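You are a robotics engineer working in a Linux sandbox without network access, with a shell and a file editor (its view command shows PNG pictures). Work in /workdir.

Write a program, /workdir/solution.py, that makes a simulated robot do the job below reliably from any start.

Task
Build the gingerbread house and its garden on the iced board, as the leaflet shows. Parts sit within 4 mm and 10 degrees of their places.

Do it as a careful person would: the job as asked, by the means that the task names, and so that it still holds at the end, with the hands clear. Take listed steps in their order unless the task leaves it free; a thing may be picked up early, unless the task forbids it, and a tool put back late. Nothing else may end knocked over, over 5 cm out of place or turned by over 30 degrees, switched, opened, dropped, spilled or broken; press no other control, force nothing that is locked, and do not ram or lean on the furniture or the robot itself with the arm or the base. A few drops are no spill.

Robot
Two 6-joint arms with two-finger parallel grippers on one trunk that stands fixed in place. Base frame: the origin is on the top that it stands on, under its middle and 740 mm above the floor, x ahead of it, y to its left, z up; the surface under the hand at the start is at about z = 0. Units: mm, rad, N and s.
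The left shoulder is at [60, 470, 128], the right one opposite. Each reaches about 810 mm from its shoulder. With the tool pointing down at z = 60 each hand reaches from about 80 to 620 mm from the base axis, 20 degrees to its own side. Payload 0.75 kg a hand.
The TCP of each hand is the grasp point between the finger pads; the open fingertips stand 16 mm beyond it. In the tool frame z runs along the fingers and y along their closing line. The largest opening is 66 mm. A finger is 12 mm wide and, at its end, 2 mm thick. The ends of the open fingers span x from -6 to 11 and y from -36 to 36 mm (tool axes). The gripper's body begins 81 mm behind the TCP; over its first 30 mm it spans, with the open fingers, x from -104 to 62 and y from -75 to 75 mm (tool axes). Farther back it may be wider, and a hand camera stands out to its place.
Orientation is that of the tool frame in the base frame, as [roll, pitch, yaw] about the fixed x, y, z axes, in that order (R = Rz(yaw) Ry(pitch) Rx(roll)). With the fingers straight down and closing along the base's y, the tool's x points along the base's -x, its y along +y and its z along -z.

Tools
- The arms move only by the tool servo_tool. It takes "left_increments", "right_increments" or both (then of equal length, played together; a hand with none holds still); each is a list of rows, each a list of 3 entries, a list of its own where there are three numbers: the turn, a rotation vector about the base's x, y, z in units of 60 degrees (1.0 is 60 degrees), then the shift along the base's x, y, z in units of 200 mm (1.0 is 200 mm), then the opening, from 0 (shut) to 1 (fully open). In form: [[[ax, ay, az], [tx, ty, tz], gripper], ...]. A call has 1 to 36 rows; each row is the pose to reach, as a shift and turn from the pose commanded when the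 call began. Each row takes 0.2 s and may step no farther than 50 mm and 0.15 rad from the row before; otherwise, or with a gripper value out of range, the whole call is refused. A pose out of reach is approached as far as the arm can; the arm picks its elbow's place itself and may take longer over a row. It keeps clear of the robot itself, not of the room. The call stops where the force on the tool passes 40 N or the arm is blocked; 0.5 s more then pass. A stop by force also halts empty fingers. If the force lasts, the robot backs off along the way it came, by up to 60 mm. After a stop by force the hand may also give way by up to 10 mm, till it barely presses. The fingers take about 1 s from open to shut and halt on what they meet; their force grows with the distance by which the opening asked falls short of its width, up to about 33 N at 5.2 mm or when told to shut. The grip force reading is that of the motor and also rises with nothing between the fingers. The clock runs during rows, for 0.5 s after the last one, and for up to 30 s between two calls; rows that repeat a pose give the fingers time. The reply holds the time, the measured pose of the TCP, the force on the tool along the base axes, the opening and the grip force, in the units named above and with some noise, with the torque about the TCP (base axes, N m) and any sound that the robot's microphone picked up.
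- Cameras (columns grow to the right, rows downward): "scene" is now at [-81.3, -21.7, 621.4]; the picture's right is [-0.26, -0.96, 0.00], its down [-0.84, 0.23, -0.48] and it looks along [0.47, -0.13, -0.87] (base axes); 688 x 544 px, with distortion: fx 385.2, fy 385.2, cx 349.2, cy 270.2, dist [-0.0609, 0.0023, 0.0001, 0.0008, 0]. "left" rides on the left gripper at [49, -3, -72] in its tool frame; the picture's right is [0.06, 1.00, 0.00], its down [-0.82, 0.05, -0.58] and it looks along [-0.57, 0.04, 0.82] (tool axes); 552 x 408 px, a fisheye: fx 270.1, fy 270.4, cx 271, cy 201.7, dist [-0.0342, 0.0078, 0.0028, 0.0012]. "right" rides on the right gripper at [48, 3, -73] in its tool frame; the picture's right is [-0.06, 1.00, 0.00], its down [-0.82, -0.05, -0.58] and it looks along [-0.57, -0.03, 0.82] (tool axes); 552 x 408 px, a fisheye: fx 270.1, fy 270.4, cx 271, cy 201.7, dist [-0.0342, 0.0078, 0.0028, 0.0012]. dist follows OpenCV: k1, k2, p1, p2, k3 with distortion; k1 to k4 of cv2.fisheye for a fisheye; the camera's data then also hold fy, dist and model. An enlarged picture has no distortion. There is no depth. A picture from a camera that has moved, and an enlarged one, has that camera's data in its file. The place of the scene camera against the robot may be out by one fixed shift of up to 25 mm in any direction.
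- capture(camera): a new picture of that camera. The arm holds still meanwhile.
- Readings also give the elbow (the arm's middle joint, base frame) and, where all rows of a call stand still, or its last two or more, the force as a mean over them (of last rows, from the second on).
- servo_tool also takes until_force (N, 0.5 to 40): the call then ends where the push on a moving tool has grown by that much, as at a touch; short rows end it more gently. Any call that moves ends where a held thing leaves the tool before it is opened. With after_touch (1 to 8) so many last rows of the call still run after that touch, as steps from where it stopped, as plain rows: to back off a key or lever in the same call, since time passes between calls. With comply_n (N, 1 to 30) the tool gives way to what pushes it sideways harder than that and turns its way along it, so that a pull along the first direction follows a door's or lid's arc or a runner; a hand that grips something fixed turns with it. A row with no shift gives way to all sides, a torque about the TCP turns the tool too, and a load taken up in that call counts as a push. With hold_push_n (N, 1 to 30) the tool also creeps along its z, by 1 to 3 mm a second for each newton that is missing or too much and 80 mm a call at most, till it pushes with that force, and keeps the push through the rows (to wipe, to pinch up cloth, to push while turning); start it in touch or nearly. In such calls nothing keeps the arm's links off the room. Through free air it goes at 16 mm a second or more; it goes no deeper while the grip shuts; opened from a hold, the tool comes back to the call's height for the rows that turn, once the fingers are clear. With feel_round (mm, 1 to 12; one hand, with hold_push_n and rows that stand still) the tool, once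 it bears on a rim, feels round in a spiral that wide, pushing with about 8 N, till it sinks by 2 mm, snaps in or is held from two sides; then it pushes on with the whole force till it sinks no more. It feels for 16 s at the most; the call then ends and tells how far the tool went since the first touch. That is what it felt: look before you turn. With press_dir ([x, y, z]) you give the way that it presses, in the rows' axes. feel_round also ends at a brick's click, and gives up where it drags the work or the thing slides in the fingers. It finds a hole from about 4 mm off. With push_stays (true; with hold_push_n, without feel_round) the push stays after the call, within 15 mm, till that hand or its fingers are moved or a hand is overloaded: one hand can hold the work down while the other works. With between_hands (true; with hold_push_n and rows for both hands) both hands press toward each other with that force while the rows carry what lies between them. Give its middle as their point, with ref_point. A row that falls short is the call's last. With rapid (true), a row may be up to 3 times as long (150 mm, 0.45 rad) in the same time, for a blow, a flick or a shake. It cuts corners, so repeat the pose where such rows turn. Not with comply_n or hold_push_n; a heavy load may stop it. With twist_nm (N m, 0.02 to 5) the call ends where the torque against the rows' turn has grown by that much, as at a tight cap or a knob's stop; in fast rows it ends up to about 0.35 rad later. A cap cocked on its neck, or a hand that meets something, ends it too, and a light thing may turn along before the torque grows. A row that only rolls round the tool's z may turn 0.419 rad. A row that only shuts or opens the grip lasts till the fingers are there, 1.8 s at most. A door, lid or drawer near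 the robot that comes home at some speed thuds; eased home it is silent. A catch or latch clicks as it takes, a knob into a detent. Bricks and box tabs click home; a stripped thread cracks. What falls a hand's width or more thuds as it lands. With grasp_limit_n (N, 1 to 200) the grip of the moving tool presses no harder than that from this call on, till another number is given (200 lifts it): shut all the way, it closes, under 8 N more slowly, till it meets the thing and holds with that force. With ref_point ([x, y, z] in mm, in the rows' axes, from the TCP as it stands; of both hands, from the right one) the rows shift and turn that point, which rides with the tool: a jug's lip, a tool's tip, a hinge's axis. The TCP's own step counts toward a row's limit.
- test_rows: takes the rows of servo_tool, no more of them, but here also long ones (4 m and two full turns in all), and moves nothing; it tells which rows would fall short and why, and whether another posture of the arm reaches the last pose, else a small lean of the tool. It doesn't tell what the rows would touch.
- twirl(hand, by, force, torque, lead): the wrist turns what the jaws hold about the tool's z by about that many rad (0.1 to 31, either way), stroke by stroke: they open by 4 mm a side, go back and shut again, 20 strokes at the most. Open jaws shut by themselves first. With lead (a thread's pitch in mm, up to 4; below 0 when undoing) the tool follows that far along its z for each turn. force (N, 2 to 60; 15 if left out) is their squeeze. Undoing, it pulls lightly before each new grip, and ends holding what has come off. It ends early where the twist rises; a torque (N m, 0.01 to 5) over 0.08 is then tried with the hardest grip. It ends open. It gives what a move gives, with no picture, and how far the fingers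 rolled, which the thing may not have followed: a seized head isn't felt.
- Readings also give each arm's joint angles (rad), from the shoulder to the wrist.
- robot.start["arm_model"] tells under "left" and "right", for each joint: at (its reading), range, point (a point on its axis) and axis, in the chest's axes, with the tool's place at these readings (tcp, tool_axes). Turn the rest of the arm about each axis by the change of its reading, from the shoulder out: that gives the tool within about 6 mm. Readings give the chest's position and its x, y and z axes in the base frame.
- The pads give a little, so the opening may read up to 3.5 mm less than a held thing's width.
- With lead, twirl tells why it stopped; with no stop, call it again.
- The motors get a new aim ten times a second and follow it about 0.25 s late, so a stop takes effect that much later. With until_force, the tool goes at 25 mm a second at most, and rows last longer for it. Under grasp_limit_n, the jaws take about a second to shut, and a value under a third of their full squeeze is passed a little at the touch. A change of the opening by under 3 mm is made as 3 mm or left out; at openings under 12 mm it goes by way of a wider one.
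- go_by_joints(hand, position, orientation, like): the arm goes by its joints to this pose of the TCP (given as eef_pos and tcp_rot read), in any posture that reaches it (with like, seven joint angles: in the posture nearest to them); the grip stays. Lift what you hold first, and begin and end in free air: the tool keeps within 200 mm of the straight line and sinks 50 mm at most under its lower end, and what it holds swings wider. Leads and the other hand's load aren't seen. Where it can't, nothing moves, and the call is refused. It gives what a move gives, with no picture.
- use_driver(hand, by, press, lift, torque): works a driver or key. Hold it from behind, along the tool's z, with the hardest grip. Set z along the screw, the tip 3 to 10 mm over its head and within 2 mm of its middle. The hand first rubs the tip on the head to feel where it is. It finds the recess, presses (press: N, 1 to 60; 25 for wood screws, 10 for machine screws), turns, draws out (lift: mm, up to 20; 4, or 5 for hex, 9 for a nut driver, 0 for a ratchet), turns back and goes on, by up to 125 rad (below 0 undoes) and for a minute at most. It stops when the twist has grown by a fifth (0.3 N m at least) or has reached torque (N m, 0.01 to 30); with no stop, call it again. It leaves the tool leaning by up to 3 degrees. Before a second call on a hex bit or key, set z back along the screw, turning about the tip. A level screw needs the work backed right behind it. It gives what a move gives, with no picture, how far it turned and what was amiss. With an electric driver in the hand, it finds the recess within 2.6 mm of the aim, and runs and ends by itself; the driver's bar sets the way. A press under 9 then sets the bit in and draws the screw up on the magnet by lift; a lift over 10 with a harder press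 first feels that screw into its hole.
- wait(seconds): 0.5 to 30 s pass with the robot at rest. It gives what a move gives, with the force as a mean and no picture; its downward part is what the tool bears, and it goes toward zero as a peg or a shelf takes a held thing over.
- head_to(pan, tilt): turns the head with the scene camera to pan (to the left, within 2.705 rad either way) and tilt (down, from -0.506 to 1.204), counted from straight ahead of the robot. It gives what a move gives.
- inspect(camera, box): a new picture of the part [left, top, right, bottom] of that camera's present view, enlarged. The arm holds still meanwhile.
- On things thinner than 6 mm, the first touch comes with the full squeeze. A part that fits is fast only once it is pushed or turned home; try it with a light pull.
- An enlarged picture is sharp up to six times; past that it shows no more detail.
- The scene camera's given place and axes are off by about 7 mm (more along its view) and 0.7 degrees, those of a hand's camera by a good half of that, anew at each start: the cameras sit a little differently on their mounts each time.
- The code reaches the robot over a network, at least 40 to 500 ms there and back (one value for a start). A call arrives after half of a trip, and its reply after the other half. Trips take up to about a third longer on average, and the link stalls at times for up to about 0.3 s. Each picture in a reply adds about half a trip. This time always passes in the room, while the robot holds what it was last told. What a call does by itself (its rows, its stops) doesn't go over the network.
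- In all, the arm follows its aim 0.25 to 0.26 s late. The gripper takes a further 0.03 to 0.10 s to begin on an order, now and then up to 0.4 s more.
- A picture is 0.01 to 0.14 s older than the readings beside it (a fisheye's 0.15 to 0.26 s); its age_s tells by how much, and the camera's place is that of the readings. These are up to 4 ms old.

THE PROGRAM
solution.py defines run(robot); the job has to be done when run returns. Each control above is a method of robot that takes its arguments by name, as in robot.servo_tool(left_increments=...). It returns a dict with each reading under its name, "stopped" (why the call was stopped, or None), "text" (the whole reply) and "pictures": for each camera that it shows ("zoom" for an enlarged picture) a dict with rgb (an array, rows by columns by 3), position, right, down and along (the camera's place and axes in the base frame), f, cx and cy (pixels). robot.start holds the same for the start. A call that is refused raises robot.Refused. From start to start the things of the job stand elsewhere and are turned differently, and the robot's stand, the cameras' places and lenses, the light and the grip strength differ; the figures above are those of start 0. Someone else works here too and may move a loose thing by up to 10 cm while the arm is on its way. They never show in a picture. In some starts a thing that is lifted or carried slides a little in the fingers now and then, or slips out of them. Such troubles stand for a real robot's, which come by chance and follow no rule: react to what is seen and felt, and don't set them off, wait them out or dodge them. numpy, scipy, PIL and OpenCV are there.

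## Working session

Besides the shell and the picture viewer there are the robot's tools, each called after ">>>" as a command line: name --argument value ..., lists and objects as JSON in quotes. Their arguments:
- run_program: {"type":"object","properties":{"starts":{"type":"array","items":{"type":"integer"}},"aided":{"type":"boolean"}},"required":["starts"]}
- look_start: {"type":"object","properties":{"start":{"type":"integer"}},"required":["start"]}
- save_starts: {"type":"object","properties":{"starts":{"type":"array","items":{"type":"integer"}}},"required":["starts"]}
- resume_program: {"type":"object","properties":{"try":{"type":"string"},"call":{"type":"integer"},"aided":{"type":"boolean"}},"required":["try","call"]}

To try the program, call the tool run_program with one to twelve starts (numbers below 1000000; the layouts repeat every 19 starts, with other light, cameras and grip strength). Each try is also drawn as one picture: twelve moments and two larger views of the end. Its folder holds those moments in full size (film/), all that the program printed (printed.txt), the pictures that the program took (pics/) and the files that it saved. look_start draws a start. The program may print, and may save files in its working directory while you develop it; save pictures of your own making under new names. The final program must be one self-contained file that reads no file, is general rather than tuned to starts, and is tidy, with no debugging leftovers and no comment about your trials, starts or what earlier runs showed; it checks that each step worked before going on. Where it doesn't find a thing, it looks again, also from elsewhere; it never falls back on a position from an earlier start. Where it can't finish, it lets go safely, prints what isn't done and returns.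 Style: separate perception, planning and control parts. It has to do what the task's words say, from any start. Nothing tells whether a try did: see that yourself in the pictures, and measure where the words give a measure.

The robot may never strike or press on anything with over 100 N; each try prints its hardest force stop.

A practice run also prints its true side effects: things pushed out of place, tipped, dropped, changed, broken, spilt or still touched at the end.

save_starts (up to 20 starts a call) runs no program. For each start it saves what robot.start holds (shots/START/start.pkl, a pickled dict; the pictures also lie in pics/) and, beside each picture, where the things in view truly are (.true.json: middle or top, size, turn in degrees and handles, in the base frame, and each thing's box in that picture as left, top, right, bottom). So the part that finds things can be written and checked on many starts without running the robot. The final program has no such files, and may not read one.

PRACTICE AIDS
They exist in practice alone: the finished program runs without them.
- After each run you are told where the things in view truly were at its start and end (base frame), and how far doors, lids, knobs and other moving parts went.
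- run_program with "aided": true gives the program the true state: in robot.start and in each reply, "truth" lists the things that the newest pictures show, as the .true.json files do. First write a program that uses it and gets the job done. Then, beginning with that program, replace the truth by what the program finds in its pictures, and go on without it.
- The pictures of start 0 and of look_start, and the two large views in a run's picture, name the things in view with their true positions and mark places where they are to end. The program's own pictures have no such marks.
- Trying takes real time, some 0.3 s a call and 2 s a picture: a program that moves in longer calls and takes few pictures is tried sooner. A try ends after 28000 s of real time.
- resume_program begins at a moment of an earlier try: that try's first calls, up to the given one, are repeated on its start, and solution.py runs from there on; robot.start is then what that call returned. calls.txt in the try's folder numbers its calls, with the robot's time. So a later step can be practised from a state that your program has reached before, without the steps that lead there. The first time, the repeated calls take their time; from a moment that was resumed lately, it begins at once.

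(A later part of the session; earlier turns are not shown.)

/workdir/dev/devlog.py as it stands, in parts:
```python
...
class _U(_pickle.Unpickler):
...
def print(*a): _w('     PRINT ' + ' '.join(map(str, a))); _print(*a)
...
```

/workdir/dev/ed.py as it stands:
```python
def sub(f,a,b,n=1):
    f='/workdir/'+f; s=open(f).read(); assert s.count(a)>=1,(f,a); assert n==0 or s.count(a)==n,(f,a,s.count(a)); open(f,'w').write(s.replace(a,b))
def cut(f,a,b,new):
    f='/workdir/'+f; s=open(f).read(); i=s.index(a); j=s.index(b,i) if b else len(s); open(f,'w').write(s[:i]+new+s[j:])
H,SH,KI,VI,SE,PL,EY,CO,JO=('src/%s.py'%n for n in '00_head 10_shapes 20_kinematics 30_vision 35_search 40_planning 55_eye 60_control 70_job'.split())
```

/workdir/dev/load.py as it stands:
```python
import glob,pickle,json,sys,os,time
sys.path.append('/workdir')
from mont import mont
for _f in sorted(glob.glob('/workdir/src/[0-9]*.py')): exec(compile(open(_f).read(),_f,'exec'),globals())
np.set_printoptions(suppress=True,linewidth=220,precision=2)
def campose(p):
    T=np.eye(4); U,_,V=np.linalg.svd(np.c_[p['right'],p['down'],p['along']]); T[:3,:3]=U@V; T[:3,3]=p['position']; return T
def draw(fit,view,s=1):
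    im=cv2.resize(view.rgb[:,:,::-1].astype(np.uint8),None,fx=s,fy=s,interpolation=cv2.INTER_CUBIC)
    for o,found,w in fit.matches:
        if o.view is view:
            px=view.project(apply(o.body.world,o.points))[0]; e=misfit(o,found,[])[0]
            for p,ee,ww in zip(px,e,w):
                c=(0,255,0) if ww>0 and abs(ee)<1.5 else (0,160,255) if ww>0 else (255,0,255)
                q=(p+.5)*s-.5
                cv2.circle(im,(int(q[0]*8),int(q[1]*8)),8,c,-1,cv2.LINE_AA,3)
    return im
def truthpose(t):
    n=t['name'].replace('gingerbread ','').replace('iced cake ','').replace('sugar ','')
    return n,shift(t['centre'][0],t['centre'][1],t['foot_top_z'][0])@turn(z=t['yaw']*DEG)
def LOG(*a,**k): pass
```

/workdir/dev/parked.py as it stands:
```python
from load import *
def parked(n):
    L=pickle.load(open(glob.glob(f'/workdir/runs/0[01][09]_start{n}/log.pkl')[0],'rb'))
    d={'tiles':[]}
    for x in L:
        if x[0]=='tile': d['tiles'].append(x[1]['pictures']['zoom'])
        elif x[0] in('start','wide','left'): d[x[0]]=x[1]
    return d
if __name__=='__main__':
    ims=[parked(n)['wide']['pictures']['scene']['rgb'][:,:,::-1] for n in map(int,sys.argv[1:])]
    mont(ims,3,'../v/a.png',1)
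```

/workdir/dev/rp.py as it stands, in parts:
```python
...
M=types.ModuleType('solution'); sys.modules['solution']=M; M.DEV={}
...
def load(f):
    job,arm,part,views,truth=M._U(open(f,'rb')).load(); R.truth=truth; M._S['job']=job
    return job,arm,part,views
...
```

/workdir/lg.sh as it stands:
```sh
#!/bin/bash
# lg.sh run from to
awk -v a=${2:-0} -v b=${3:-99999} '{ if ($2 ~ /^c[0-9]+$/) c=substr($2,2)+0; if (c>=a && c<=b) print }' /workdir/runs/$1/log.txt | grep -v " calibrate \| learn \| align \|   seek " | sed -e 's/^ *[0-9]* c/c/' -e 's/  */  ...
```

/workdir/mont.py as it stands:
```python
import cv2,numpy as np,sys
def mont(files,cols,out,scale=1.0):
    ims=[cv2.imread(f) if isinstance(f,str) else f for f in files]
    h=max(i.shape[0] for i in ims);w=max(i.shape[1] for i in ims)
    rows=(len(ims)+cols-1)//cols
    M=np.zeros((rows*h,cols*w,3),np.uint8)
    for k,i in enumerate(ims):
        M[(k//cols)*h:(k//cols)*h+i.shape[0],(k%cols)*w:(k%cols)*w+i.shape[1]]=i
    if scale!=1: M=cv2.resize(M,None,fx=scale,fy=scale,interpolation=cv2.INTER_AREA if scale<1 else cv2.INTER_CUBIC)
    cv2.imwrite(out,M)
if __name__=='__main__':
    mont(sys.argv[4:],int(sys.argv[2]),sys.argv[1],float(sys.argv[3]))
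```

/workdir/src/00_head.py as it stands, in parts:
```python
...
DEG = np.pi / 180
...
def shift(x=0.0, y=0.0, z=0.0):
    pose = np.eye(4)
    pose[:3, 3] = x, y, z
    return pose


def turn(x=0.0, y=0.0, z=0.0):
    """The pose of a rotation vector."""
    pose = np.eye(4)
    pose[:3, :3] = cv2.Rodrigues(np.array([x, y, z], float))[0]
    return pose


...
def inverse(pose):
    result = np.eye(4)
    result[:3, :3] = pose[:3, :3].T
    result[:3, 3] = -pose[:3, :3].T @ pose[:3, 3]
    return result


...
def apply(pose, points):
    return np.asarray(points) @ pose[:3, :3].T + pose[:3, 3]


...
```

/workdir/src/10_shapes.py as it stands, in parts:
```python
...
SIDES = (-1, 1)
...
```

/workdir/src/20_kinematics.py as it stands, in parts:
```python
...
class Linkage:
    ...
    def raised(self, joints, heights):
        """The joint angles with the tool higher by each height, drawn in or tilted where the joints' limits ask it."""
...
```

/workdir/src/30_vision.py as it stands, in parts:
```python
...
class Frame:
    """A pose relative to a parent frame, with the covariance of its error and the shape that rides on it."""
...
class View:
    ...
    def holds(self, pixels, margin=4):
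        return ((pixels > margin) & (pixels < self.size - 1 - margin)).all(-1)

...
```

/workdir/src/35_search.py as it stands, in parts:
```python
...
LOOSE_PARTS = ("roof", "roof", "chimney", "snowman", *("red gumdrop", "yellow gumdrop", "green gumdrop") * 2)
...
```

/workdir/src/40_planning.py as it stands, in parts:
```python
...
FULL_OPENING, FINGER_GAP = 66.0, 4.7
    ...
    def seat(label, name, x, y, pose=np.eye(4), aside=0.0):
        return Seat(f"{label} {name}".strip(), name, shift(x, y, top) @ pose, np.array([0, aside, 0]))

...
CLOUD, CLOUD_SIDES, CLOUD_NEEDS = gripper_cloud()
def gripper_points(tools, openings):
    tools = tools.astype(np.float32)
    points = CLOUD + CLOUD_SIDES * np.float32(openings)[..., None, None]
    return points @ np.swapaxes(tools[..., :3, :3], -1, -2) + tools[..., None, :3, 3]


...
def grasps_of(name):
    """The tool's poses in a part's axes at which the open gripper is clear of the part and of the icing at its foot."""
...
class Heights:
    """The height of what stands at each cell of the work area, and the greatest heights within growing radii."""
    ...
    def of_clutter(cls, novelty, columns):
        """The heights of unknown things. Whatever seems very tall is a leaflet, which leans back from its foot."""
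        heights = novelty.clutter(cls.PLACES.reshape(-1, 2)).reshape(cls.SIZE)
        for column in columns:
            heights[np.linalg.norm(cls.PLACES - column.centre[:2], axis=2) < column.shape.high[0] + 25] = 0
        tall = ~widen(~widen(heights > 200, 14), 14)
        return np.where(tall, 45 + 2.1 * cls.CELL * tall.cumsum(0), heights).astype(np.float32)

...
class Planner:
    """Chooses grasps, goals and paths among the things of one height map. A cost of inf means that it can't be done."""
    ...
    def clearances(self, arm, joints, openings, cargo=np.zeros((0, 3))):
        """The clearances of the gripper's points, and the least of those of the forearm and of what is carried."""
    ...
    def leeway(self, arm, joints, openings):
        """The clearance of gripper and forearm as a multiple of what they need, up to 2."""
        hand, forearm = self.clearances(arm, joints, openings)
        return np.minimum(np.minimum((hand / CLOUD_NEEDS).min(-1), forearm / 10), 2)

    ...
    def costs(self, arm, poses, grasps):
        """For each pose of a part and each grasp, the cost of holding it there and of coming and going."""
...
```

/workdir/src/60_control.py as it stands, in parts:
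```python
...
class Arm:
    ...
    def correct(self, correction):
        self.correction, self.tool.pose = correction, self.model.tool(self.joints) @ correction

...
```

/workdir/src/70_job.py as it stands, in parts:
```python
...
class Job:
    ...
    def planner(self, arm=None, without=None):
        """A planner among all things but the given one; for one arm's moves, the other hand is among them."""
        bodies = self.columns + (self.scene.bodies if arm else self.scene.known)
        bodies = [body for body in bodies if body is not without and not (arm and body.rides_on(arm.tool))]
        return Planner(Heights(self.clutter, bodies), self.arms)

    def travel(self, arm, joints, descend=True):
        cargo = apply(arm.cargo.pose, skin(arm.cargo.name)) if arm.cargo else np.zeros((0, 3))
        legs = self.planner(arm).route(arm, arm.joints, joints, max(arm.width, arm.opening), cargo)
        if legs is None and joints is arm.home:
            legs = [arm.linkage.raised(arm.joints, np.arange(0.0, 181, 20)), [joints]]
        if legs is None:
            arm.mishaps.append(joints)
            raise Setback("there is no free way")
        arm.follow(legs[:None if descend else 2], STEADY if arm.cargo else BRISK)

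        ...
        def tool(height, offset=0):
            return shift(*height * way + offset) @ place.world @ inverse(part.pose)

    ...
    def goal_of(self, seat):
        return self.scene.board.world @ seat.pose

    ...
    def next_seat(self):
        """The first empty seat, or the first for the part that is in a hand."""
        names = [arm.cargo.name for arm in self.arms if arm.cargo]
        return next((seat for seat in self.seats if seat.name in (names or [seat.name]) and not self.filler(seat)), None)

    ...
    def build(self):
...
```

```bash
cd /workdir; grep -n "step left fence" runs/018_start7/log.txt | head -1; ./lg.sh 018_start7 0 999 190 | awk '/step left fence/{p=1} p' | head -50
```

```text
429:1401 c482 step left fence
c482 step left fence
c482 plan left fence right seat 0.40 [6.4 0. 36.2 0. 2.8 0.] 30
c483 confirm fence True [0.1 -0.5 0. -0.8 0. 0.] #189 209/218
c485 locate fence True [-0.3 -0. 0.1 1.5 -0. -0.] corr [0.2 -0. 0.9 0. -0. -0.] #190 219/247 ERR [0.5 1.1 -1.2] tilt 1/0
c486 settle right [-0.6 0.1 -1.2 -0.1 0.3 0.2]
c487 gripped fence 5.80 6.80 [-0.8 -0.5 0.1 0. 0.2 0.1]
c492 board [0. 0. 0. 0. -0. 0.1] corr [1.2 0.6 0.6 -0.3 -0.1 0.3] #191 506/566 | 390/398
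c492 locate fence True [-0.3 -0. 0.9 0.1 0.1 0.2] corr [1.1 0.4 0.5 -0.3 -0.1 0.3] #192 102/119 | 1/5 0/0 0/0 ERR [-2.7 0.9 0.2] tilt 1/0
c495 board [0.1 0.2 -0. 0. -0. -0.] corr [0.8 0.6 0. -0.3 -0.1 0.1] #193 481/529 | 258/274
c495 locate fence True [-0. 0. -0.7 0.1 0. -0.3] corr [0.8 0.6 0. -0.3 -0.1 0.1] #194 111/139 | 0/0 0/0 0/0 ERR [-1.2 1.4 3.] tilt 0/2
c497 settle right [0.8 -0.7 0.2 -0.2 -0.2 -0.]
c498 lowered fence [-0.7 -0.8 1.8 0.1 -0. -0.]
c499 lowered fence [-0.3 -1. 5.6 -0. -0.1 0.1]
 PRINT left fence: the fence didn't go home
c502 step left fence
c505 locate fence True [4.5 -0.2 -3.9 -0.6 -11.4 -0.1] corr [0.6 0.1 1.1 0.1 0.1 0.] #195 47/58 | 232/245 43/44 72/72 ERR [-0.7 0.3 -0.4] tilt 47/46
 PRINT left fence: the fence can't be brought there
c507 step left fence
c510 locate fence True [2. -0.2 -1.6 -0.3 -4. 0.1] corr [0.4 0.2 1.4 0.1 0. 0.] #196 38/53 | 251/263 38/40 74/74 ERR [-0.5 -0. -0.7] tilt 46/45
 PRINT left fence: the fence can't be brought there
c512 step left fence
c515 locate fence True [0.1 -0.1 0.1 -0.2 -0.4 0.1] corr [0.8 0. 1.3 0.1 0.1 -0.] #197 52/61 | 210/233 37/37 66/69 ERR [-0.4 -0.3 -0.3] tilt 46/46
 PRINT left fence: the fence can't be brought there
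c517 step left fence
c520 locate fence True [0.1 -0. 0.2 -0.1 -0.1 -0.1] corr [0.5 -0. 1. 0.1 0.1 -0.] #198 45/63 | 210/237 35/36 68/69 ERR [-0.7 -0.3 0.1] tilt 46/46
 PRINT left fence: the fence can't be brought there
c522 step left fence
c525 locate fence True [0. 0. 0.1 0.1 -0. -0.] corr [0.7 0.1 1.3 0.1 0.2 -0.] #199 42/68 | 212/237 40/41 68/70 ERR [-1. -0.1 -0.] tilt 46/46
 PRINT left fence: the fence can't be brought there
c527 step left fence
c530 locate fence True [0. 0.1 0.1 0.1 0.1 0.] corr [0.7 -0. 1.1 0.1 0.1 -0.] #200 42/65 | 206/230 34/35 68/71 ERR [-0.7 0. -0.3] tilt 46/46
 PRINT left fence: the fence can't be brought there
 PRINT Not done: left fence, right fence
 PRINT real 1622 s, robot calls 1445 s, cpu 162 s
```

```bash
cd /workdir; ./lg.sh 018_start5 80 125 190 | head -30; cat dev/t10.py; cat dev/t4.py; ls shots | head -50; ls /tmp/scene*.pkl | wc -l
```

```text
c81 board [0. 0.1 -0.1 -0. 0. -0.] corr [0.3 -0.5 0.8 -0. -0. 0.] #38 637/650 | 587/744
c81 locate window gable True [0.3 -0.1 0.3 0.6 0.1 0.1] corr [0.3 -0.4 0.8 0. -0. 0.] #39 208/210 | 475/485 39/39 38/42 ERR [-0.2 0.8 -0.8] tilt 1/0
c81 placed window gable [0.3 -0.1 0.3 0.6 0.1 0.1]
c83 step left wall
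c83 plan left wall left seat 0.29 [-9.1 -0. 42.8 3. 0. 0.8] 40
c84 confirm wall True [0. -0. 0. 0.3 0.1 0.] #40 146/148
c86 locate wall True [-0.3 -0.3 0.1 0.3 -0. 0.] corr [-0.5 0. 0.8 -0. -0. -0.] #41 157/164 ERR [-0.5 0.1 -1.] tilt 1/0
c87 settle left [0.7 0.8 -1. -0. 0.3 0.2]
c88 gripped wall 5.50 6.80 [-1.3 1. 0.9 0. -0.1 -0.2]
c93 board [0. 0. -0.1 -0. -0. -0.] corr [-0.2 -0.1 0.4 0.1 -0. -0.1] #42 197/201 | 444/535
c93 locate wall True [0.4 -0. 0.4 -0. -0.1 -0.1] corr [-0.2 -0.1 0.4 0.1 -0. -0.1] #43 110/117 | 0/0 0/0 0/0 ERR [-0.1 0.2 -0.2] tilt 0/0
c96 board [0.1 -0.1 0. 0. -0. -0.] corr [-0.4 -0.3 0.6 0.1 -0. -0.1] #44 262/266 | 246/272
c96 locate wall True [0.1 0. -0.1 0. -0.2 0.1] corr [-0.4 -0.3 0.6 0.1 -0. -0.1] #45 92/96 | 0/0 0/0 0/0 ERR [0.3 0.7 0.5] tilt 0/0
c97 settle left [0.5 0.9 -0.9 -0. -0.1 0.1]
c98 lowered wall [0.3 1.2 -1.2 0.2 -0.1 0.1]
c99 lowered wall [0.6 -0.4 -0. -0.2 -0.3 0.]
c103 board [-0. -0. -0.1 0. -0. 0.] corr [-0.5 -0.5 0.2 0.2 -0.1 -0.1] #46 369/382 | 363/390
c103 locate wall True [0.9 -0.1 0. 0.2 0. -0.1] corr [-0.5 -0.5 0.2 0.2 -0.1 -0.1] #47 134/135 | 0/0 0/0 0/0 ERR [0.8 0.7 -1.3] tilt 0/0
c103 placed wall [0.9 -0.1 0. 0.2 0. -0.1]
c105 step right wall
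c105 plan right wall right seat 1.29 [30. -0. 55.7 -2.8 -0. 1.3] 30
c106 confirm wall True [0.1 -0.1 0. 0.2 -0. 0.] #48 154/155
 PRINT right wall: there is no free way
c107 step right wall
c107 plan right wall right seat 1.49 [32.7 0. 53. -0. -2.4 -0.] 30
c108 confirm wall True [0. -0. 0. -0. -0. -0.] #49 154/155
 PRINT right wall: there is no free way
c109 step right wall
c109 plan right wall right seat 2.08 [31.8 -0. 54.1 -2.7 -0. 1.6] 30
c110 confirm wall True [-0. -0.1 0. -0. 0. 0.] #50 154/155
from load import *
import load
class A:
    def __init__(s,side):
        s.side=side; s.model=ArmModel((60,470*ARM_SIDES[side],128)); s.park=s.model.joints(shift(290,480*ARM_SIDES[side],270)@TOOL_DOWN)
    def aversion(s,j): return 0
arms=[A('left'),A('right')]
from parked import parked
for n in map(int,sys.argv[1:]):
    things,cl=pickle.load(open(f'/tmp/scene{n}.pkl','rb')); cl=cl.astype(np.float32)
    things=[Thing(k,T) for k,T in things]
    for t in parked(n)['start']['truth']:
        k,T=truthpose(t)
        if k in LOOSE_PARTS and not any(x.name==k and np.linalg.norm(x.pose[:2,3]-T[:2,3])<20 for x in things):
            things.append(Thing(k,T)); cl[np.linalg.norm(Heights.PLACES-T[:2,3],axis=2)<60]=0
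    fixed=[Thing('pedestal',shift(60,470*s)) for s in SIDES]+[Thing('mast')]
    class N:
        def clutter(s,p): return cl.copy()
    cl=Heights.of_clutter(N(),fixed)
    board=things[0]; done=[]; out=[]; t0=time.time()
    for seat in leaflet_seats():
        goal=board.world@seat.pose; opts=[]
        for p in things:
            if p.name==seat.name and p not in done:
                P=Planner(Heights(cl,[t for t in things if t is not p]+fixed),arms)
                opts.append((P.plan(p.name,P.holds(p),goal),p,P))
        if not opts: out.append('none'); continue
        pl,p,P=min(opts,key=lambda o:o[0].cost)
        s=seat.name[:2]+seat.name.split()[-1][:1]*(' ' in seat.name)+':'
        if np.isfinite(pl.cost):
            a=pl.arm; T0=p.world@pl.grasp.poses; T1=pl.goal@pl.grasp.poses
            s+='%s%.1f'%(a.side[0].upper(),pl.cost)+('' if pl.kind=='seat' else pl.kind+pl.taker.side[0].upper())
            tl=max(np.arccos(-T0[2,2]),np.arccos(-T1[2,2]))/DEG
            if tl>31: s+='t%d'%tl
            op=pl.grasp.widths+9; none=np.zeros((0,3))
            q0=a.model.joints(shift(*STAND_OFF*way_out(p.world))@T0); q1=a.model.joints(shift(*STAND_OFF*way_out(pl.goal))@T1)
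            rs=[P.route(a,a.park,q0,op,none),P.route(a,q0,q1,pl.grasp.widths,apply(inverse(pl.grasp.poses),skin(p.name))),P.route(a,q1,a.park,op,none)]
            for i,r in enumerate(rs):
                if r is None: s+='!%d'%i
        else: s+='INF'
        out.append(s); p.pose=goal; done.append(p)
    print(n,'%.0fs'%(time.time()-t0),' '.join(out),flush=True)
import load
from fake import *
ims=[]
def log(*a,fit=None):
    if a[3]+a[4]<1.72 or a[4]<.75:
        print('   ',*a); ims.append(cv2.resize(draw(fit,fit.sights[0][0]),(340,270)))
load.LOG=log
OUT={}
for n in map(int,sys.argv[1:]):
    t0=time.time(); r=FakeRobot(n); eye=Eye(r,'scene'); sc=Scene(); wide=eye.view()
    sc.search(eye,[sc.board],view=wide); sc.level(eye)
    sc.search(eye,[t for t in sc.things if t.parent is None],view=wide)
    tr=[truthpose(t) for t in r.start['truth']]
    A=np.array([t.world[:2,3] for t in sc.known]); pairs=[]
    for k,T in tr:
        c=[t for t in sc.known if t.name==k]
        if c: t=min(c,key=lambda t:np.linalg.norm(t.world[:2,3]-T[:2,3])); pairs.append((k,t.world,T))
    X=np.array([p[1][:2,3] for p in pairs]); Y=np.array([p[2][:2,3] for p in pairs]); ok=np.linalg.norm(X-Y,axis=1)<45
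    a=(X[ok]-X[ok].mean(0))@[1,1j]; b=(Y[ok]-Y[ok].mean(0))@[1,1j]; z=(b*a.conj()).sum(); rot=z/abs(z)
    e=((X-X[ok].mean(0))@[1,1j])*rot-(Y-Y[ok].mean(0))@[1,1j]
    dy=[(yaw_of(p[1])+np.angle(rot)-yaw_of(p[2])+np.pi/2)%np.pi/DEG-90 for p in pairs if not is_round(p[0])]
    print(n,'%.0fs'%(time.time()-t0),r.n,'pics; lost',[t.name for t in sc.things if t.lost],'err',[(p[0],round(abs(x),1)) for p,x in zip(pairs,e) if abs(x)>1.5],'yaw %.1f'%np.abs(dy).max(),'scale %.4f'%(abs(z)/(abs(a)**2).sum()),flush=True)
    W=shift(*Y[ok].mean(0))@turn(z=np.angle(rot))@shift(*-X[ok].mean(0))
    cl=Novelty(wide,sc.known).clutter(apply(inverse(W),np.c_[Heights.PLACES.reshape(-1,2),np.zeros(Heights.SIZE.prod())])[:,:2]).reshape(Heights.SIZE)
    pickle.dump(([(t.name,W@t.world) for t in sc.known],cl.astype(np.float16)),open(f'/tmp/scene{n}.pkl','wb'))
if ims: mont(ims[:30],6,'../v/a.png',1)
0
1
10
11
12
13
14
15
16
17
18
2
3
4
5
6
7
8
9
19
```

```bash
cd /workdir/dev; cat load.py fake.py parked.py; (OMP_NUM_THREADS=1 python t4.py 0 1 2 3 4 5 6 7 8 9 > /tmp/t4a.txt 2>&1 &) ; OMP_NUM_THREADS=1 python t4.py 10 11 12 13 14 15 16 17 18 > /tmp/t4b.txt 2>&1; sleep 20; grep -v "^    " /tmp/t4a.txt /tmp/t4b.txt | cut -c14-220
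```

```text
import glob,pickle,json,sys,os,time
sys.path.append('/workdir')
from mont import mont
for _f in sorted(glob.glob('/workdir/src/[0-9]*.py')): exec(compile(open(_f).read(),_f,'exec'),globals())
np.set_printoptions(suppress=True,linewidth=220,precision=2)
def campose(p):
    T=np.eye(4); U,_,V=np.linalg.svd(np.c_[p['right'],p['down'],p['along']]); T[:3,:3]=U@V; T[:3,3]=p['position']; return T
def draw(fit,view,s=1):
    im=cv2.resize(view.rgb[:,:,::-1].astype(np.uint8),None,fx=s,fy=s,interpolation=cv2.INTER_CUBIC)
    for o,found,w in fit.matches:
        if o.view is view:
            px=view.project(apply(o.body.world,o.points))[0]; e=misfit(o,found,[])[0]
            for p,ee,ww in zip(px,e,w):
                c=(0,255,0) if ww>0 and abs(ee)<1.5 else (0,160,255) if ww>0 else (255,0,255)
                q=(p+.5)*s-.5
                cv2.circle(im,(int(q[0]*8),int(q[1]*8)),8,c,-1,cv2.LINE_AA,3)
    return im
def truthpose(t):
    n=t['name'].replace('gingerbread ','').replace('iced cake ','').replace('sugar ','')
    return n,shift(t['centre'][0],t['centre'][1],t['foot_top_z'][0])@turn(z=t['yaw']*DEG)
def LOG(*a,**k): pass
"""A stand-in scene camera that serves enlarged pictures from the saved tiles."""
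from parked import *
def distort(w,xy):
    return cv2.projectPoints(np.c_[xy,np.ones(len(xy))],np.zeros(3),np.zeros(3),np.array([[w['f'],0,w['cx']],[0,w['fy'],w['cy']],[0,0,1]]),np.array(w['dist'],float))[0][:,0]
class FakeRobot:
    def __init__(s,n):
        s.d=parked(n); s.w=s.d['wide']['pictures']['scene']; s.start=s.d['start']; s.n=0
    def head_to(s,**k): pass
    def capture(s,camera): return s.d['wide']
    def inspect(s,camera,box):
        s.n+=1
        w=s.w; K=np.array([[w['f'],0,w['cx']],[0,w['fy'],w['cy']],[0,0,1]]); l,t,r,b=box
        c=cv2.undistortPoints(np.array([[[l,t],[r,t],[l,b],[r,b]]],float),K,np.array(w['dist'],float))[:,0]
        lo,hi=c.min(0),c.max(0); f=min(688/(hi-lo)[0],544/(hi-lo)[1]); W,H=np.maximum(((hi-lo)*f).astype(int),8)
        xy=lo+pixel_grid(np.arange(W),np.arange(H))/f
        out=pick_up(w['rgb'],distort(w,xy.reshape(-1,2)).reshape(H,W,2))
        if f>1.3*w['f']:
          for t in s.d['tiles']:
            px=np.array([t['cx'],t['cy']])+t['f']*xy
            ok=(px[...,0]>0)&(px[...,0]<t['rgb'].shape[1]-1)&(px[...,1]>0)&(px[...,1]<t['rgb'].shape[0]-1)
            if ok.any(): out[ok]=pick_up(t['rgb'],px)[ok]
        return {'pictures':{'zoom':dict(w,rgb=out,f=f,cx=-lo[0]*f,cy=-lo[1]*f)}}
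from load import *
def parked(n):
    L=pickle.load(open(glob.glob(f'/workdir/runs/0[01][09]_start{n}/log.pkl')[0],'rb'))
    d={'tiles':[]}
    for x in L:
        if x[0]=='tile': d['tiles'].append(x[1]['pictures']['zoom'])
        elif x[0] in('start','wide','left'): d[x[0]]=x[1]
    return d
if __name__=='__main__':
    ims=[parked(n)['wide']['pictures']['scene']['rgb'][:,:,::-1] for n in map(int,sys.argv[1:])]
    mont(ims,3,'../v/a.png',1)
0 22s 14 pics; lost [] err [] yaw 0.4 scale 0.9990
1 21s 14 pics; lost [] err [] yaw 0.5 scale 0.9992
2 22s 14 pics; lost [] err [] yaw 0.5 scale 0.9999
3 24s 18 pics; lost ['chimney'] err [] yaw 0.4 scale 0.9996
4 22s 14 pics; lost [] err [] yaw 0.7 scale 0.9993
5 21s 14 pics; lost [] err [] yaw 0.5 scale 0.9994
6 21s 14 pics; lost [] err [] yaw 0.3 scale 0.9991
7 21s 15 pics; lost [] err [] yaw 0.8 scale 0.9989
8 22s 14 pics; lost [] err [] yaw 0.4 scale 0.9987
10 21s 14 pics; lost [] err [] yaw 0.5 scale 0.9993
11 22s 14 pics; lost [] err [] yaw 0.3 scale 0.9993
12 21s 14 pics; lost [] err [] yaw 0.3 scale 0.9990
13 22s 14 pics; lost [] err [] yaw 0.8 scale 0.9991
14 23s 17 pics; lost ['red gumdrop'] err [('red gumdrop', np.float64(499.3))] yaw 0.6 scale 0.9995
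15 21s 14 pics; lost [] err [] yaw 0.4 scale 0.9991
16 22s 14 pics; lost [] err [] yaw 0.4 scale 0.9994
17 20s 14 pics; lost [] err [] yaw 0.5 scale 0.9993
18 23s 17 pics; lost ['chimney'] err [] yaw 0.2 scale 0.9997
```

```bash
cd /workdir/dev; tail -2 /tmp/t4a.txt | cut -c1-200; python - <<'E'
from parked import *
ims=[]
for n,k in ((3,'chimney'),(14,'red gumdrop'),(18,'chimney'),(2,None),(9,None),(5,None)):
    d=parked(n); w=d['wide']['pictures']['scene']; im=w['rgb'][:,:,::-1].copy()
    for t in d['start']['truth']:
        if k and t['name'].endswith(k):
            p=apply(inverse(campose(w)),np.array(t['centre'],float))
            px=cv2.projectPoints(p[None],np.zeros(3),np.zeros(3),np.array([[w['f'],0,w['cx']],[0,w['fy'],w['cy']],[0,0,1]]),np.array(w['dist'],float))[0][0,0]
            cv2.circle(im,tuple(px.astype(int).tolist()),14,(0,255,255),1); print(n,t['name'],t['centre'])
    cv2.putText(im,str(n),(5,25),0,.8,(0,255,255),2); ims.append(im[40:480])
cv2.imwrite('../v/a.png',np.vstack([np.hstack(ims[i:i+2]) for i in (0,2,4)]))
E
```

```text
8 22s 14 pics; lost [] err [] yaw 0.4 scale 0.9987
9 22s 14 pics; lost [] err [] yaw 0.5 scale 1.0001
3 gingerbread chimney [591.0, 287.0, 20.0]
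14 red gumdrop [109.0, -21.0, 9.0]
14 red gumdrop [502.0, -328.0, 9.0]
18 gingerbread chimney [557.0, 262.0, 20.0]
```

View /workdir/v/a.png

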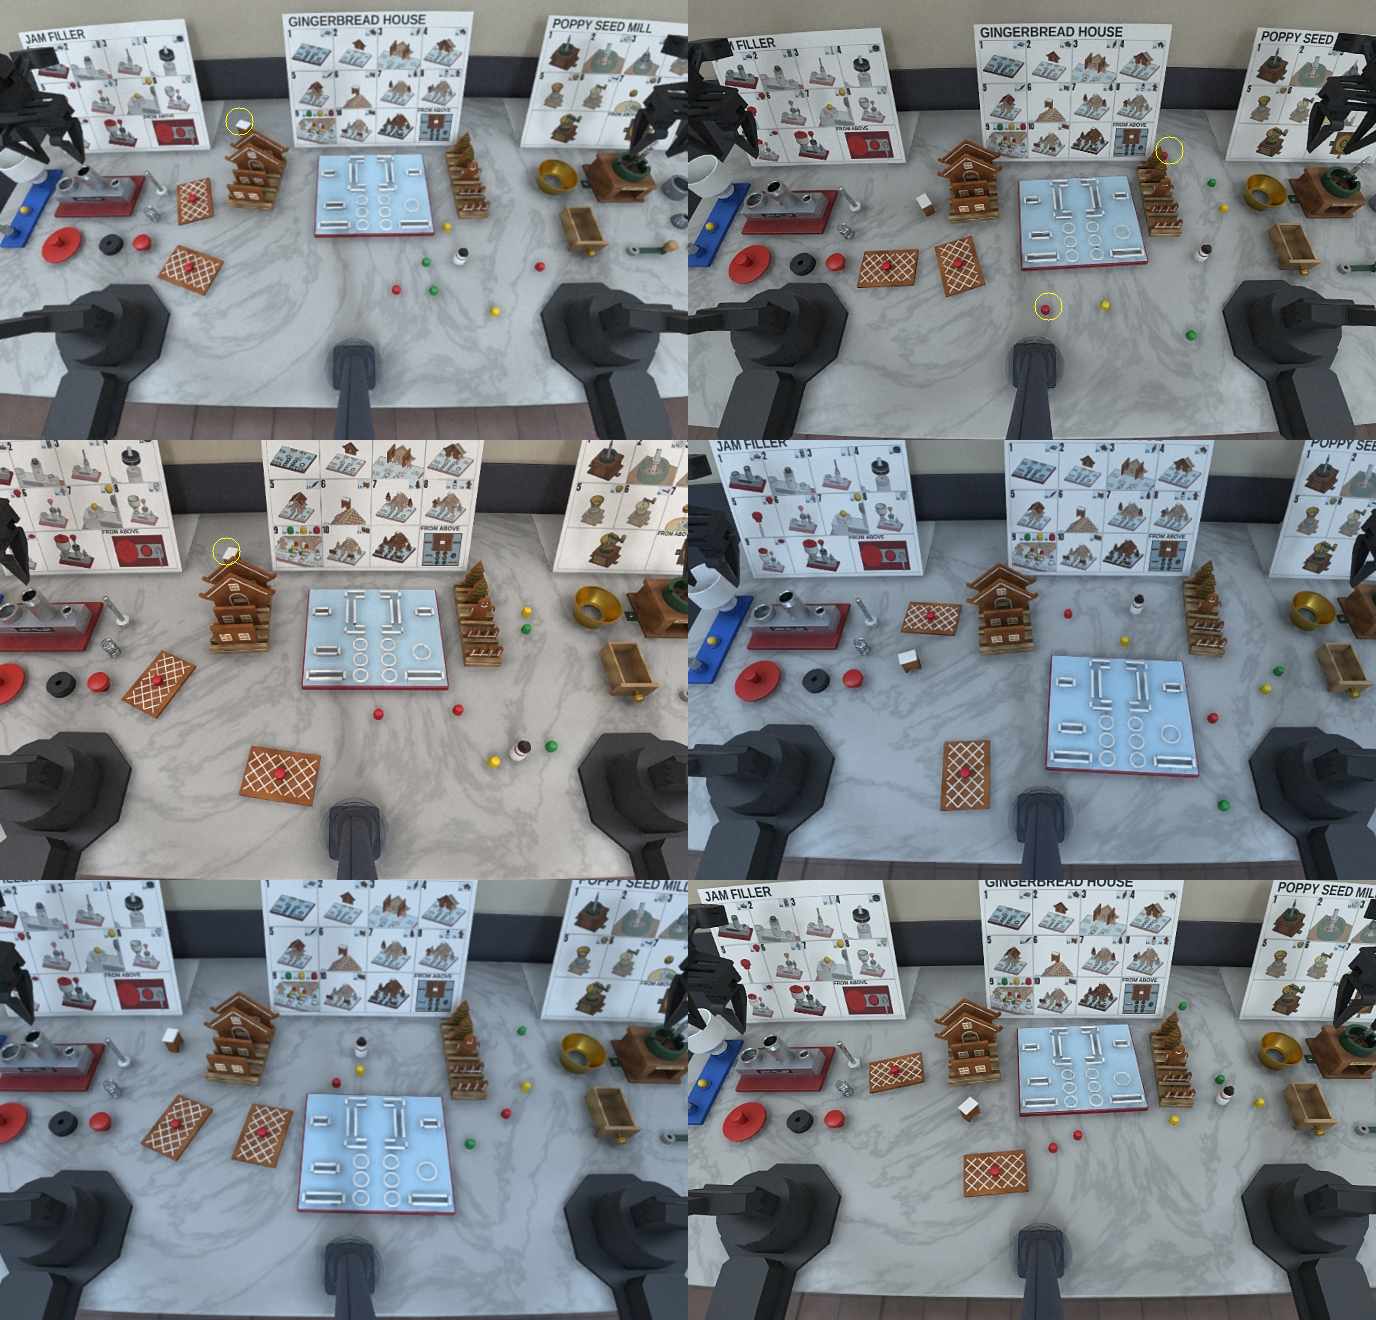

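```bash
cd /workdir/dev; cat > sim.py <<'E'
"""Kinematic run of Job on the surveyed layouts: python sim.py [-v] [dx=..] layout[:errset] ..."""
from rp import *
import time
def errsets():
    f='/tmp/errs.pkl'
    if not os.path.exists(f):
        out=[]
        for d in sorted(glob.glob('/workdir/runs/0[12]*/state')):
            s=sorted(glob.glob(d+'/*.pkl'))
            try: job=M._U(open(s[0],'rb')).load()
            except Exception as e: continue
            e=[a.model.errors for a in job.arms]
            if len(e[0])==18 and not any(np.abs(e[0]-o[0])[:6].max()<0.01 for o in out): out.append(e)
        pickle.dump(out,open(f,'wb'))
    return pickle.load(open(f,'rb'))
class FA(Arm):
    def read(s,reply): s.joints=s.home.copy(); s.width=66.; s.correct(np.eye(4))
    def anchor(s): pass
    def rest(s): pass
    def sync(s):
        s.correct(s.correction)
        for side,f in zip(SIDES,s.fingers): f.pose=shift(y=side*s.width/2)
    def follow(s,legs,pace,touching=False):
        s.joints=np.array(legs[-1][-1]); s.width=s.opening or s.width; s.sync()
    def open(s,o): s.width=s.opening=min(o,66); s.sync()
    def shut(s,f): s.width=s.opening-2*FINGER_GAP-.5 if s.opening<66 else 57; s.opening=0; s.sync()
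M.Arm=FA
class FJ(Job):
    def take_stock(s):
        for arm in sorted(s.arms,key=s.check_cargo)*3:
            if np.abs(arm.joints-arm.home).max()>.05:
                try: s.travel(arm,arm.home)
                except Setback: pass
    def sight(s,*a): return []
    def sight_board(s,*a): return []
    def locate(s,*a,**k): return True
    def recover(s,*a): pass
class Sc(Scene):
    def confirm(s,*a,**k): pass
    def search(s,*a,**k): pass
class RB: start={}
def make(n,k,dx=0):
    import parked
    things,cl=pickle.load(open(f'/tmp/scene{n}.pkl','rb')); cl=cl.astype(np.float32)
    for t in parked.parked(n)['start']['truth']:
        nm,T=parked.truthpose(t)
        if nm in LOOSE_PARTS and not any(a==nm and np.linalg.norm(b[:2,3]-T[:2,3])<20 for a,b in things):
            things.append((nm,T)); cl[np.linalg.norm(Heights.PLACES-T[:2,3],axis=2)<60]=0
    job=FJ(RB); job.scene=Sc()
    for nm,T in things:
        t=next(t for t in job.scene.things if t.name==nm and t.lost); t.lost=False
        if t.parent is None: t.pose=T
    job.scene.board.pose=shift(dx)@job.scene.board.pose
    class N:
        def clutter(s,p): return cl.copy()
    job.clutter=Heights.of_clutter(N(),job.columns)
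    E=errsets()
    for i,a in enumerate(job.arms):
        job.scene.grippers+=[a.hand,*a.fingers]
        a.eye=types.SimpleNamespace(frame=Frame(shift(49,0,-72)@turn(y=-.61)@turn(z=np.pi/2),parent=a.hand))
        if k: a.model.errors=E[(k-1)%len(E)][i].copy(); a.model.errors[12:14]=0; a.model.errors[17]=0
        a.sync()
    job.head=types.SimpleNamespace(frame=Frame(shift(-78,-20,621)))
    return job
if __name__=='__main__':
    dx=0
    for spec in sys.argv[1:]:
        if spec.startswith('dx='): dx=float(spec[3:]); continue
        n,_,k=spec.partition(':'); job=make(int(n),int(k or 0),dx); out=[]; t0=time.time()
        ab=lambda l:''.join(w[0] for w in l.split())
        def log(tag,*a,**kw):
            if tag=='plan' and (a[2]!='seat' or a[3]>1.8): out.append('%s:%s%s%.1f'%(ab(a[0]),a[1][0].upper(),a[2][0] if a[2]!='seat' else '',a[3]))
            if tag=='slide': out.append('slide%s'%(a,))
        M.LOG=log; M.print=lambda s: out.append('['+ab(s.split(':')[0])+' '+s.split(':')[1][-12:]+']')
        miss=job.build()
        o=[x for i,x in enumerate(out) if i==0 or x!=out[i-1]]
        print(spec,'x%.0f'%job.scene.board.pose[0,3],'%.0fs'%(time.time()-t0),' '.join(o),'MISSING %d'%len(miss) if miss else '',flush=True)
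E
export OMP_NUM_THREADS=1; python -c "
from sim import *
for e in errsets(): print((e[0][:12]/DEG).round(1), e[0][12:15].round(), (e[0][15:]/DEG).round(1), '|', (e[1][:6]/DEG).round(1), e[1][12:15].round(),(e[1][15:]/DEG).round(1))
"; time python sim.py 5
```

```text
[ 1.5 -0.4  0.5 -2.1  1.2  2.2  0.   0.1 -0.   0.2  0.1  0.8] [-0.  3.  1.] [-0.2  0.2 -0.4] | [ 0.6 -0.  -0.1 -0.8 -0.1  0.4] [-3.  4. -1.] [ 0.3  0.2 -0.3]
[-0.5 -0.5  0.2 -2.1 -2.2 -1.8  0.   0.1 -0.   0.   0.1  0.5] [-9.  1. -1.] [0.1 0.1 1.8] | [ 0.3  0.3 -0.1  2.3  1.6  1. ] [12. -1. -1.] [ 0.5 -0.1 -0.6]
[ 0.7 -0.3 -0.6 -0.6  2.5 -1.1  0.  -0.1  0.   0.1  0.1  0.5] [-3. -2. -0.] [0.1 0.6 0.1] | [-0.7 -0.1 -0.1 -0.  -0.6 -2.1] [-4. -0. -1.] [0.1 0.  1. ]
[ 1.2 -0.4  0.3 -2.1 -2.3 -2.   0.   0.  -0.   0.1  0.2  0.3] [-9.  1.  0.] [0.1 0.1 0.1] | [0.2 0.2 0.  2.3 1.6 1.2] [11. -1.  0.] [ 0.5 -0.1 -0.5]
[-0.7 -0.1 -0.2  1.6 -0.2 -2.6  0.   0.1 -0.   0.2  0.3  0.1] [12.  2.  0.] [0.  0.1 0.2] | [-0.4  0.  -0.2  2.6  1.6  1.2] [17.  2. -1.] [ 0.3  0.  -0.5]
[-0.  -0.4  0.5 -2.   1.1  2.2  0.   0.1 -0.   0.2  0.1  0.6] [-1.  3.  1.] [-0.2  0.3  1.2] | [ 0.5 -0.2  0.  -0.8 -0.1  0.6] [-3.  4. -0.] [ 0.2  0.2 -0.2]
[-1.  -0.2 -0.6 -0.6  2.5 -1.2  0.  -0.  -0.   0.1  0.2  0.5] [-3. -2. -0.] [-0.   0.5  1.7] | [-0.6  0.1 -0.  -0.1 -0.7 -1.8] [-4. -0.  0.] [ 0.3 -0.   0.9]
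[ 0.6 -0.4  0.4 -2.   1.2  2.1  0.   0.  -0.1  0.2  0.1  0.8] [-1.  3.  1.] [-0.2  0.3  0.5] | [ 0.8 -0.2 -0.  -0.8 -0.   0.7] [-3.  4. -1.] [ 0.1  0.2 -0.4]
[-1.7 -0.3 -0.5 -0.6  2.6 -1.2  0.   0.   0.   0.1  0.2  0.3] [-3. -2. -1.] [-0.   0.5  2.5] | [-0.9  0.1  0.  -0.  -0.7 -1.8] [-3. -1. -0.] [ 0.3 -0.1  1.2]
[-2.   0.1 -0.3  1.6 -0.2 -2.6  0.  -0.1  0.   0.1  0.5  0.6] [13.  3.  1.] [0.1 0.2 1.4] | [ 1.  -0.2 -0.3  2.5  1.7  1.2] [17.  2. -1.] [ 0.2  0.2 -2. ]
[-0.  -0.1  0.5 -0.6 -0.5 -2.3  0.   0.1  0.  -0.1  0.3  0.7] [ 5. -5.  1.] [ 0.1 -0.2 -0.2] | [-0.9  0.1 -0.   1.7 -1.   1.6] [-7. -6.  1.] [ 0.2 -0.  -0.1]
[-2.2  0.  -0.3  4.7  1.4  4.6  0.  -0.   0.   0.1  0.2  0.6] [  5. -11.  -0.] [0.4 0.1 0.8] | [-3.3 -0.5 -0.6  3.1  1.9 -2.2] [ 4. -7. -1.] [0.3 0.7 2. ]
[-2.8 -0.3 -0.5 -0.6  2.6 -1.3  0.   0.1 -0.   0.1  0.2  0.4] [-3. -2. -1.] [-0.   0.6  3.5] | [-1.5  0.1 -0.1 -0.1 -0.7 -1.8] [-3. -0.  0.] [ 0.3 -0.   1.8]Traceback (most recent call last):
  File "/workdir/dev/sim.py", line 75, in <module>
    miss=job.build()
  File "solution", line 1952, in build
  File "solution", line 1944, in fill
  File "solution", line 1864, in set_down
  File "solution", line 1840, in look_at_cargo
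TypeError: unsupported operand type(s) for +: 'NoneType' and 'float'

real	0m1.787s
user	0m1.569s
sys	0m0.185s
```

```bash
cd /workdir/dev; sed -i 's/; a.model.errors\[17\]=0//; s/^        a.sync()/        a.sync(); a.tool.doubt=np.eye(6)/' sim.py; export OMP_NUM_THREADS=1; (python sim.py 0:1 1:2 2:3 3:4 4:5 5:11 6:12 7:1 8:2 9:3 > /tmp/a.txt 2>&1 &); time python sim.py 10:4 11:5 12:11 13:12 14:1 15:2 16:3 17:4 18:5 > /tmp/b.txt 2>&1; sleep 25; cat /tmp/a.txt /tmp/b.txt
```

```text
0:1 x342 21s rrg:R2.0 
1:2 x398 21s rw:L2.5 lt:Rh3.2 
2:3 x194 14s rr:Lt2.5 [lrg rought there] MISSING 8
3:4 x391 23s rw:L2.7 rr:Lt2.2 lt:Rh3.3 
4:5 x358 19s rr:Lt2.4 lt:Rh3.2 [ryg rought there] MISSING 5
5:11 x391 5s [rw  no free way] rw:R2.1 [rw  no free way] rw:R2.4 [rw  no free way] rw:R2.5 [rw  no free way] rw:R2.9 [rw  no free way] rw:R2.9 [rw  no free way] MISSING 17
6:12 x376 23s rw:R2.1 [rw  no free way] rw:L2.2 lt:Rh3.2 
7:1 x369 25s rr:Lt2.4 lt:Rh3.5 
8:2 x368 23s rr:Lt2.3 lt:Rh3.3 
10:4 x405 24s [rw  no free way] lt:Rh3.7 
11:5 x383 20s m:L2.5 
12:11 x392 23s [rw  no free way] rw:R2.1 [rw  no free way] rw:L2.3 lt:Rh3.2 
13:12 x372 22s lt:Rh3.2 m:Rh3.4 
14:1 x313 4s [rw  no free way] rw:R2.3 [rw  no free way] rw:R2.4 [rw  no free way] MISSING 17
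15:2 x387 4s [rw  no free way] rw:R1.8 [rw  no free way] rw:R2.0 [rw  no free way] rw:R2.1 [rw  no free way] rw:R2.3 [rw  no free way] MISSING 17
16:3 x370 22s wg:Lh5.3 wg:R4.4 lt:Rh3.2 
17:4 x366 23s rr:Lt2.3 lt:Rh3.2 
18:5 x364 23s rr:Lt2.4 lt:Rh3.2 
real	2m46.601s
user	2m36.759s
sys	0m4.384s
```

```bash
cd /workdir/dev; cat /tmp/a.txt | tail -1; cat > t24.py <<'E'
from sim import *
np.set_printoptions(precision=2)
n,k=map(int,sys.argv[1].split(':')); job=make(n,k); M.print=lambda *a:None
R0=Planner.route
def route(s,arm,start,goal,opening,cargo):
    r=R0(s,arm,start,goal,opening,cargo)
    if r is None:
        print('cargo',len(cargo),'start',start,'goal',goal,'tcp',arm.model.tool(goal)[:3,3], arm.model.tool(goal)[:3,2])
        col=arm.linkage.raised(goal,np.arange(0.,261,20))
        hand,rest=s.clearances(arm,col,opening,cargo)
        for j,h,r_,l in zip(col,hand,rest,s.leeway(arm,col,opening)): print(j,arm.model.tool(j)[:3,3].round(),'%.1f %.1f %.2f'%(h.min(),r_,l),CLOUD[(h/CLOUD_NEEDS).argmin()], gripper_points(arm.model.tool(j),opening)[(h/CLOUD_NEEDS).argmin()].round())
        os._exit(0)
    return r
Planner.route=route
job.build()
E
python -u t24.py 5:11;  python -u t24.py 14:1
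```

```text
9:3 x209 18s rw:Lh3.7 m:Rh3.6 [lrg rought there] MISSING 8
cargo 0 start [-0.04 -0.42  1.84  0.    1.72 -0.04] goal [ 0.88  0.92  0.79  0.76  0.95 -1.19] tcp [408.72 117.11  94.85] [-0.11  0.76 -0.64]
[ 0.88  0.92  0.79  0.76  0.95 -1.19] [409. 117.  95.] -4.5 21.0 -1.82 [ 9.87 -5.67  7.  ] [447. 122.  83.]
[ 0.88  0.9   0.75  0.73  0.99 -1.15] [408. 117. 115.] 4.5 21.0 2.00 [ -36.  -38. -235.] [468. -33. 294.]
[ 0.88  0.9   0.69  0.71  1.04 -1.1 ] [408. 117. 135.] 12.0 21.0 2.00 [ -36.  -38. -235.] [468. -33. 313.]
[ 0.88  0.88  0.65  0.69  1.08 -1.06] [406. 115. 155.] 21.0 21.0 2.00 [ -36.  -38. -235.] [467. -34. 333.]
[ 0.88  0.85  0.65  0.68  1.11 -1.04] [402. 111. 175.] 21.0 21.0 2.00 [ -36.  -38. -235.] [463. -39. 353.]
[ 0.88  0.81  0.65  0.67  1.14 -1.01] [398. 106. 195.] 21.0 21.0 2.00 [ -36.  -38. -235.] [459. -44. 373.]
[ 0.88  0.78  0.65  0.66  1.16 -0.99] [393. 100. 215.] 21.0 21.0 2.00 [ -36.  -38. -235.] [454. -49. 393.]
[ 0.88  0.74  0.65  0.65  1.19 -0.96] [387.  94. 235.] 21.0 21.0 2.00 [ -36.  -38. -235.] [449. -56. 413.]
[ 0.88  0.7   0.65  0.64  1.22 -0.94] [381.  87. 255.] 21.0 21.0 2.00 [ -36.  -38. -235.] [443. -63. 433.]
[ 0.88  0.66  0.65  0.63  1.25 -0.92] [375.  79. 275.] 21.0 21.0 2.00 [ -36.  -38. -235.] [437. -70. 453.]
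[ 0.88  0.63  0.65  0.63  1.29 -0.89] [367.  71. 295.] 21.0 21.0 2.00 [ -36.  -38. -235.] [429. -79. 473.]
[ 0.88  0.59  0.65  0.62  1.32 -0.87] [359.  62. 315.] 21.0 21.0 2.00 [ -36.  -38. -235.] [422. -88. 493.]
[ 0.88  0.54  0.65  0.61  1.35 -0.84] [351.  52. 335.] 21.0 21.0 2.00 [ -36.  -38. -235.] [413. -98. 513.]
[ 0.88  0.5   0.65  0.61  1.39 -0.82] [341.  40. 355.] 21.0 21.0 2.00 [ -36.  -38. -235.] [ 404. -109.  533.]
cargo 0 start [-0.04 -0.42  1.84  0.    1.72 -0.04] goal [0.97 0.91 0.73 0.53 1.   2.26] tcp [369.7  130.09  91.05] [-0.07  0.64 -0.77]
[0.97 0.91 0.73 0.53 1.   2.26] [370. 130.  91.] -23.0 21.0 -9.37 [2.39 5.67 7.  ] [407. 141.  87.]
[0.97 0.9  0.68 0.51 1.05 2.29] [370. 130. 111.] -7.9 21.0 -3.59 [-3.26  3.46 12.  ] [406. 139. 100.]
[0.97 0.88 0.65 0.5  1.09 2.32] [368. 127. 131.] 6.0 21.0 2.00 [ -36.  -38. -235.] [349. -55. 288.]
[0.97 0.85 0.65 0.49 1.12 2.34] [365. 122. 151.] 21.0 21.0 2.00 [ -36.  -38. -235.] [346. -59. 308.]
[0.97 0.81 0.65 0.48 1.16 2.35] [361. 117. 171.] 21.0 21.0 2.00 [ -36.  -38. -235.] [342. -65. 328.]
[0.97 0.77 0.65 0.47 1.19 2.37] [357. 110. 191.] 21.0 21.0 2.00 [ -36.  -38. -235.] [338. -71. 348.]
[0.97 0.74 0.65 0.47 1.22 2.39] [353. 103. 211.] 21.0 21.0 2.00 [ -36.  -38. -235.] [333. -78. 368.]
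[0.97 0.7  0.65 0.46 1.25 2.41] [348.  96. 231.] 21.0 21.0 2.00 [ -36.  -38. -235.] [328. -86. 388.]
[0.97 0.66 0.65 0.46 1.29 2.43] [342.  87. 251.] 21.0 21.0 2.00 [ -36.  -38. -235.] [323. -94. 408.]
[0.97 0.62 0.65 0.45 1.32 2.44] [336.  78. 271.] 21.0 21.0 2.00 [ -36.  -38. -235.] [ 316. -103.  428.]
[0.97 0.58 0.65 0.45 1.36 2.46] [329.  68. 291.] 21.0 21.0 2.00 [ -36.  -38. -235.] [ 309. -114.  448.]
[0.97 0.54 0.65 0.45 1.39 2.48] [322.  57. 311.] 21.0 21.0 2.00 [ -36.  -38. -235.] [ 302. -125.  468.]
[0.97 0.5  0.65 0.44 1.43 2.5 ] [314.  45. 331.] 21.0 21.0 2.00 [ -36.  -38. -235.] [ 294. -137.  488.]
[0.97 0.46 0.65 0.44 1.47 2.52] [305.  32. 351.] 21.0 21.0 2.00 [ -36.  -38. -235.] [ 285. -150.  508.]
```

```bash
cd /workdir; python - <<'E'
exec(open('dev/ed.py').read())
sub(JO,'max(arm.width, arm.opening), cargo)','arm.opening or arm.width, cargo)')
E
cd dev; cat > t25.py <<'E'
from sim import *
np.set_printoptions(precision=2)
n,k=map(int,sys.argv[1].split(':')); job=make(n,k); M.print=lambda *a:None
job.TRIES=2
job.build(); seat=job.next_seat(); print(seat.label, job.goal_of(seat)[:3,3])
for p in job.scene.known:
    if p.name==seat.name:
        P=job.planner(without=p); h=P.holds(p); print(p.centre,[(a.side,np.isfinite(g.costs).sum(),g.costs.min()) for a,g in h.items()])
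g=grasps_of(seat.name)
for a in job.arms: c=P.costs(a,job.goal_of(seat)[None],g); print(a.side,np.isfinite(c).sum(),c.min())
im=np.clip(P.heights.levels[...,0]*2,0,255).astype(np.uint8)[::-1,::-1]; cv2.imwrite('../v/a.png',cv2.resize(im,None,fx=1.4,fy=1.4))
E
export OMP_NUM_THREADS=1; python t25.py 4:5
```

```text
right yellow gumdrop [298.85 -63.71  13.3 ]
[298.23 -11.71  21.6 ] [('left', np.int64(39), np.float64(0.26431617630261)), ('right', np.int64(41), np.float64(0.08772981689857222))]
[ 507.3  -130.66    8.3 ] [('left', np.int64(0), np.float64(inf)), ('right', np.int64(0), np.float64(inf))]
left 29 0.08511255664552723
right 52 0.08352335642112829
```

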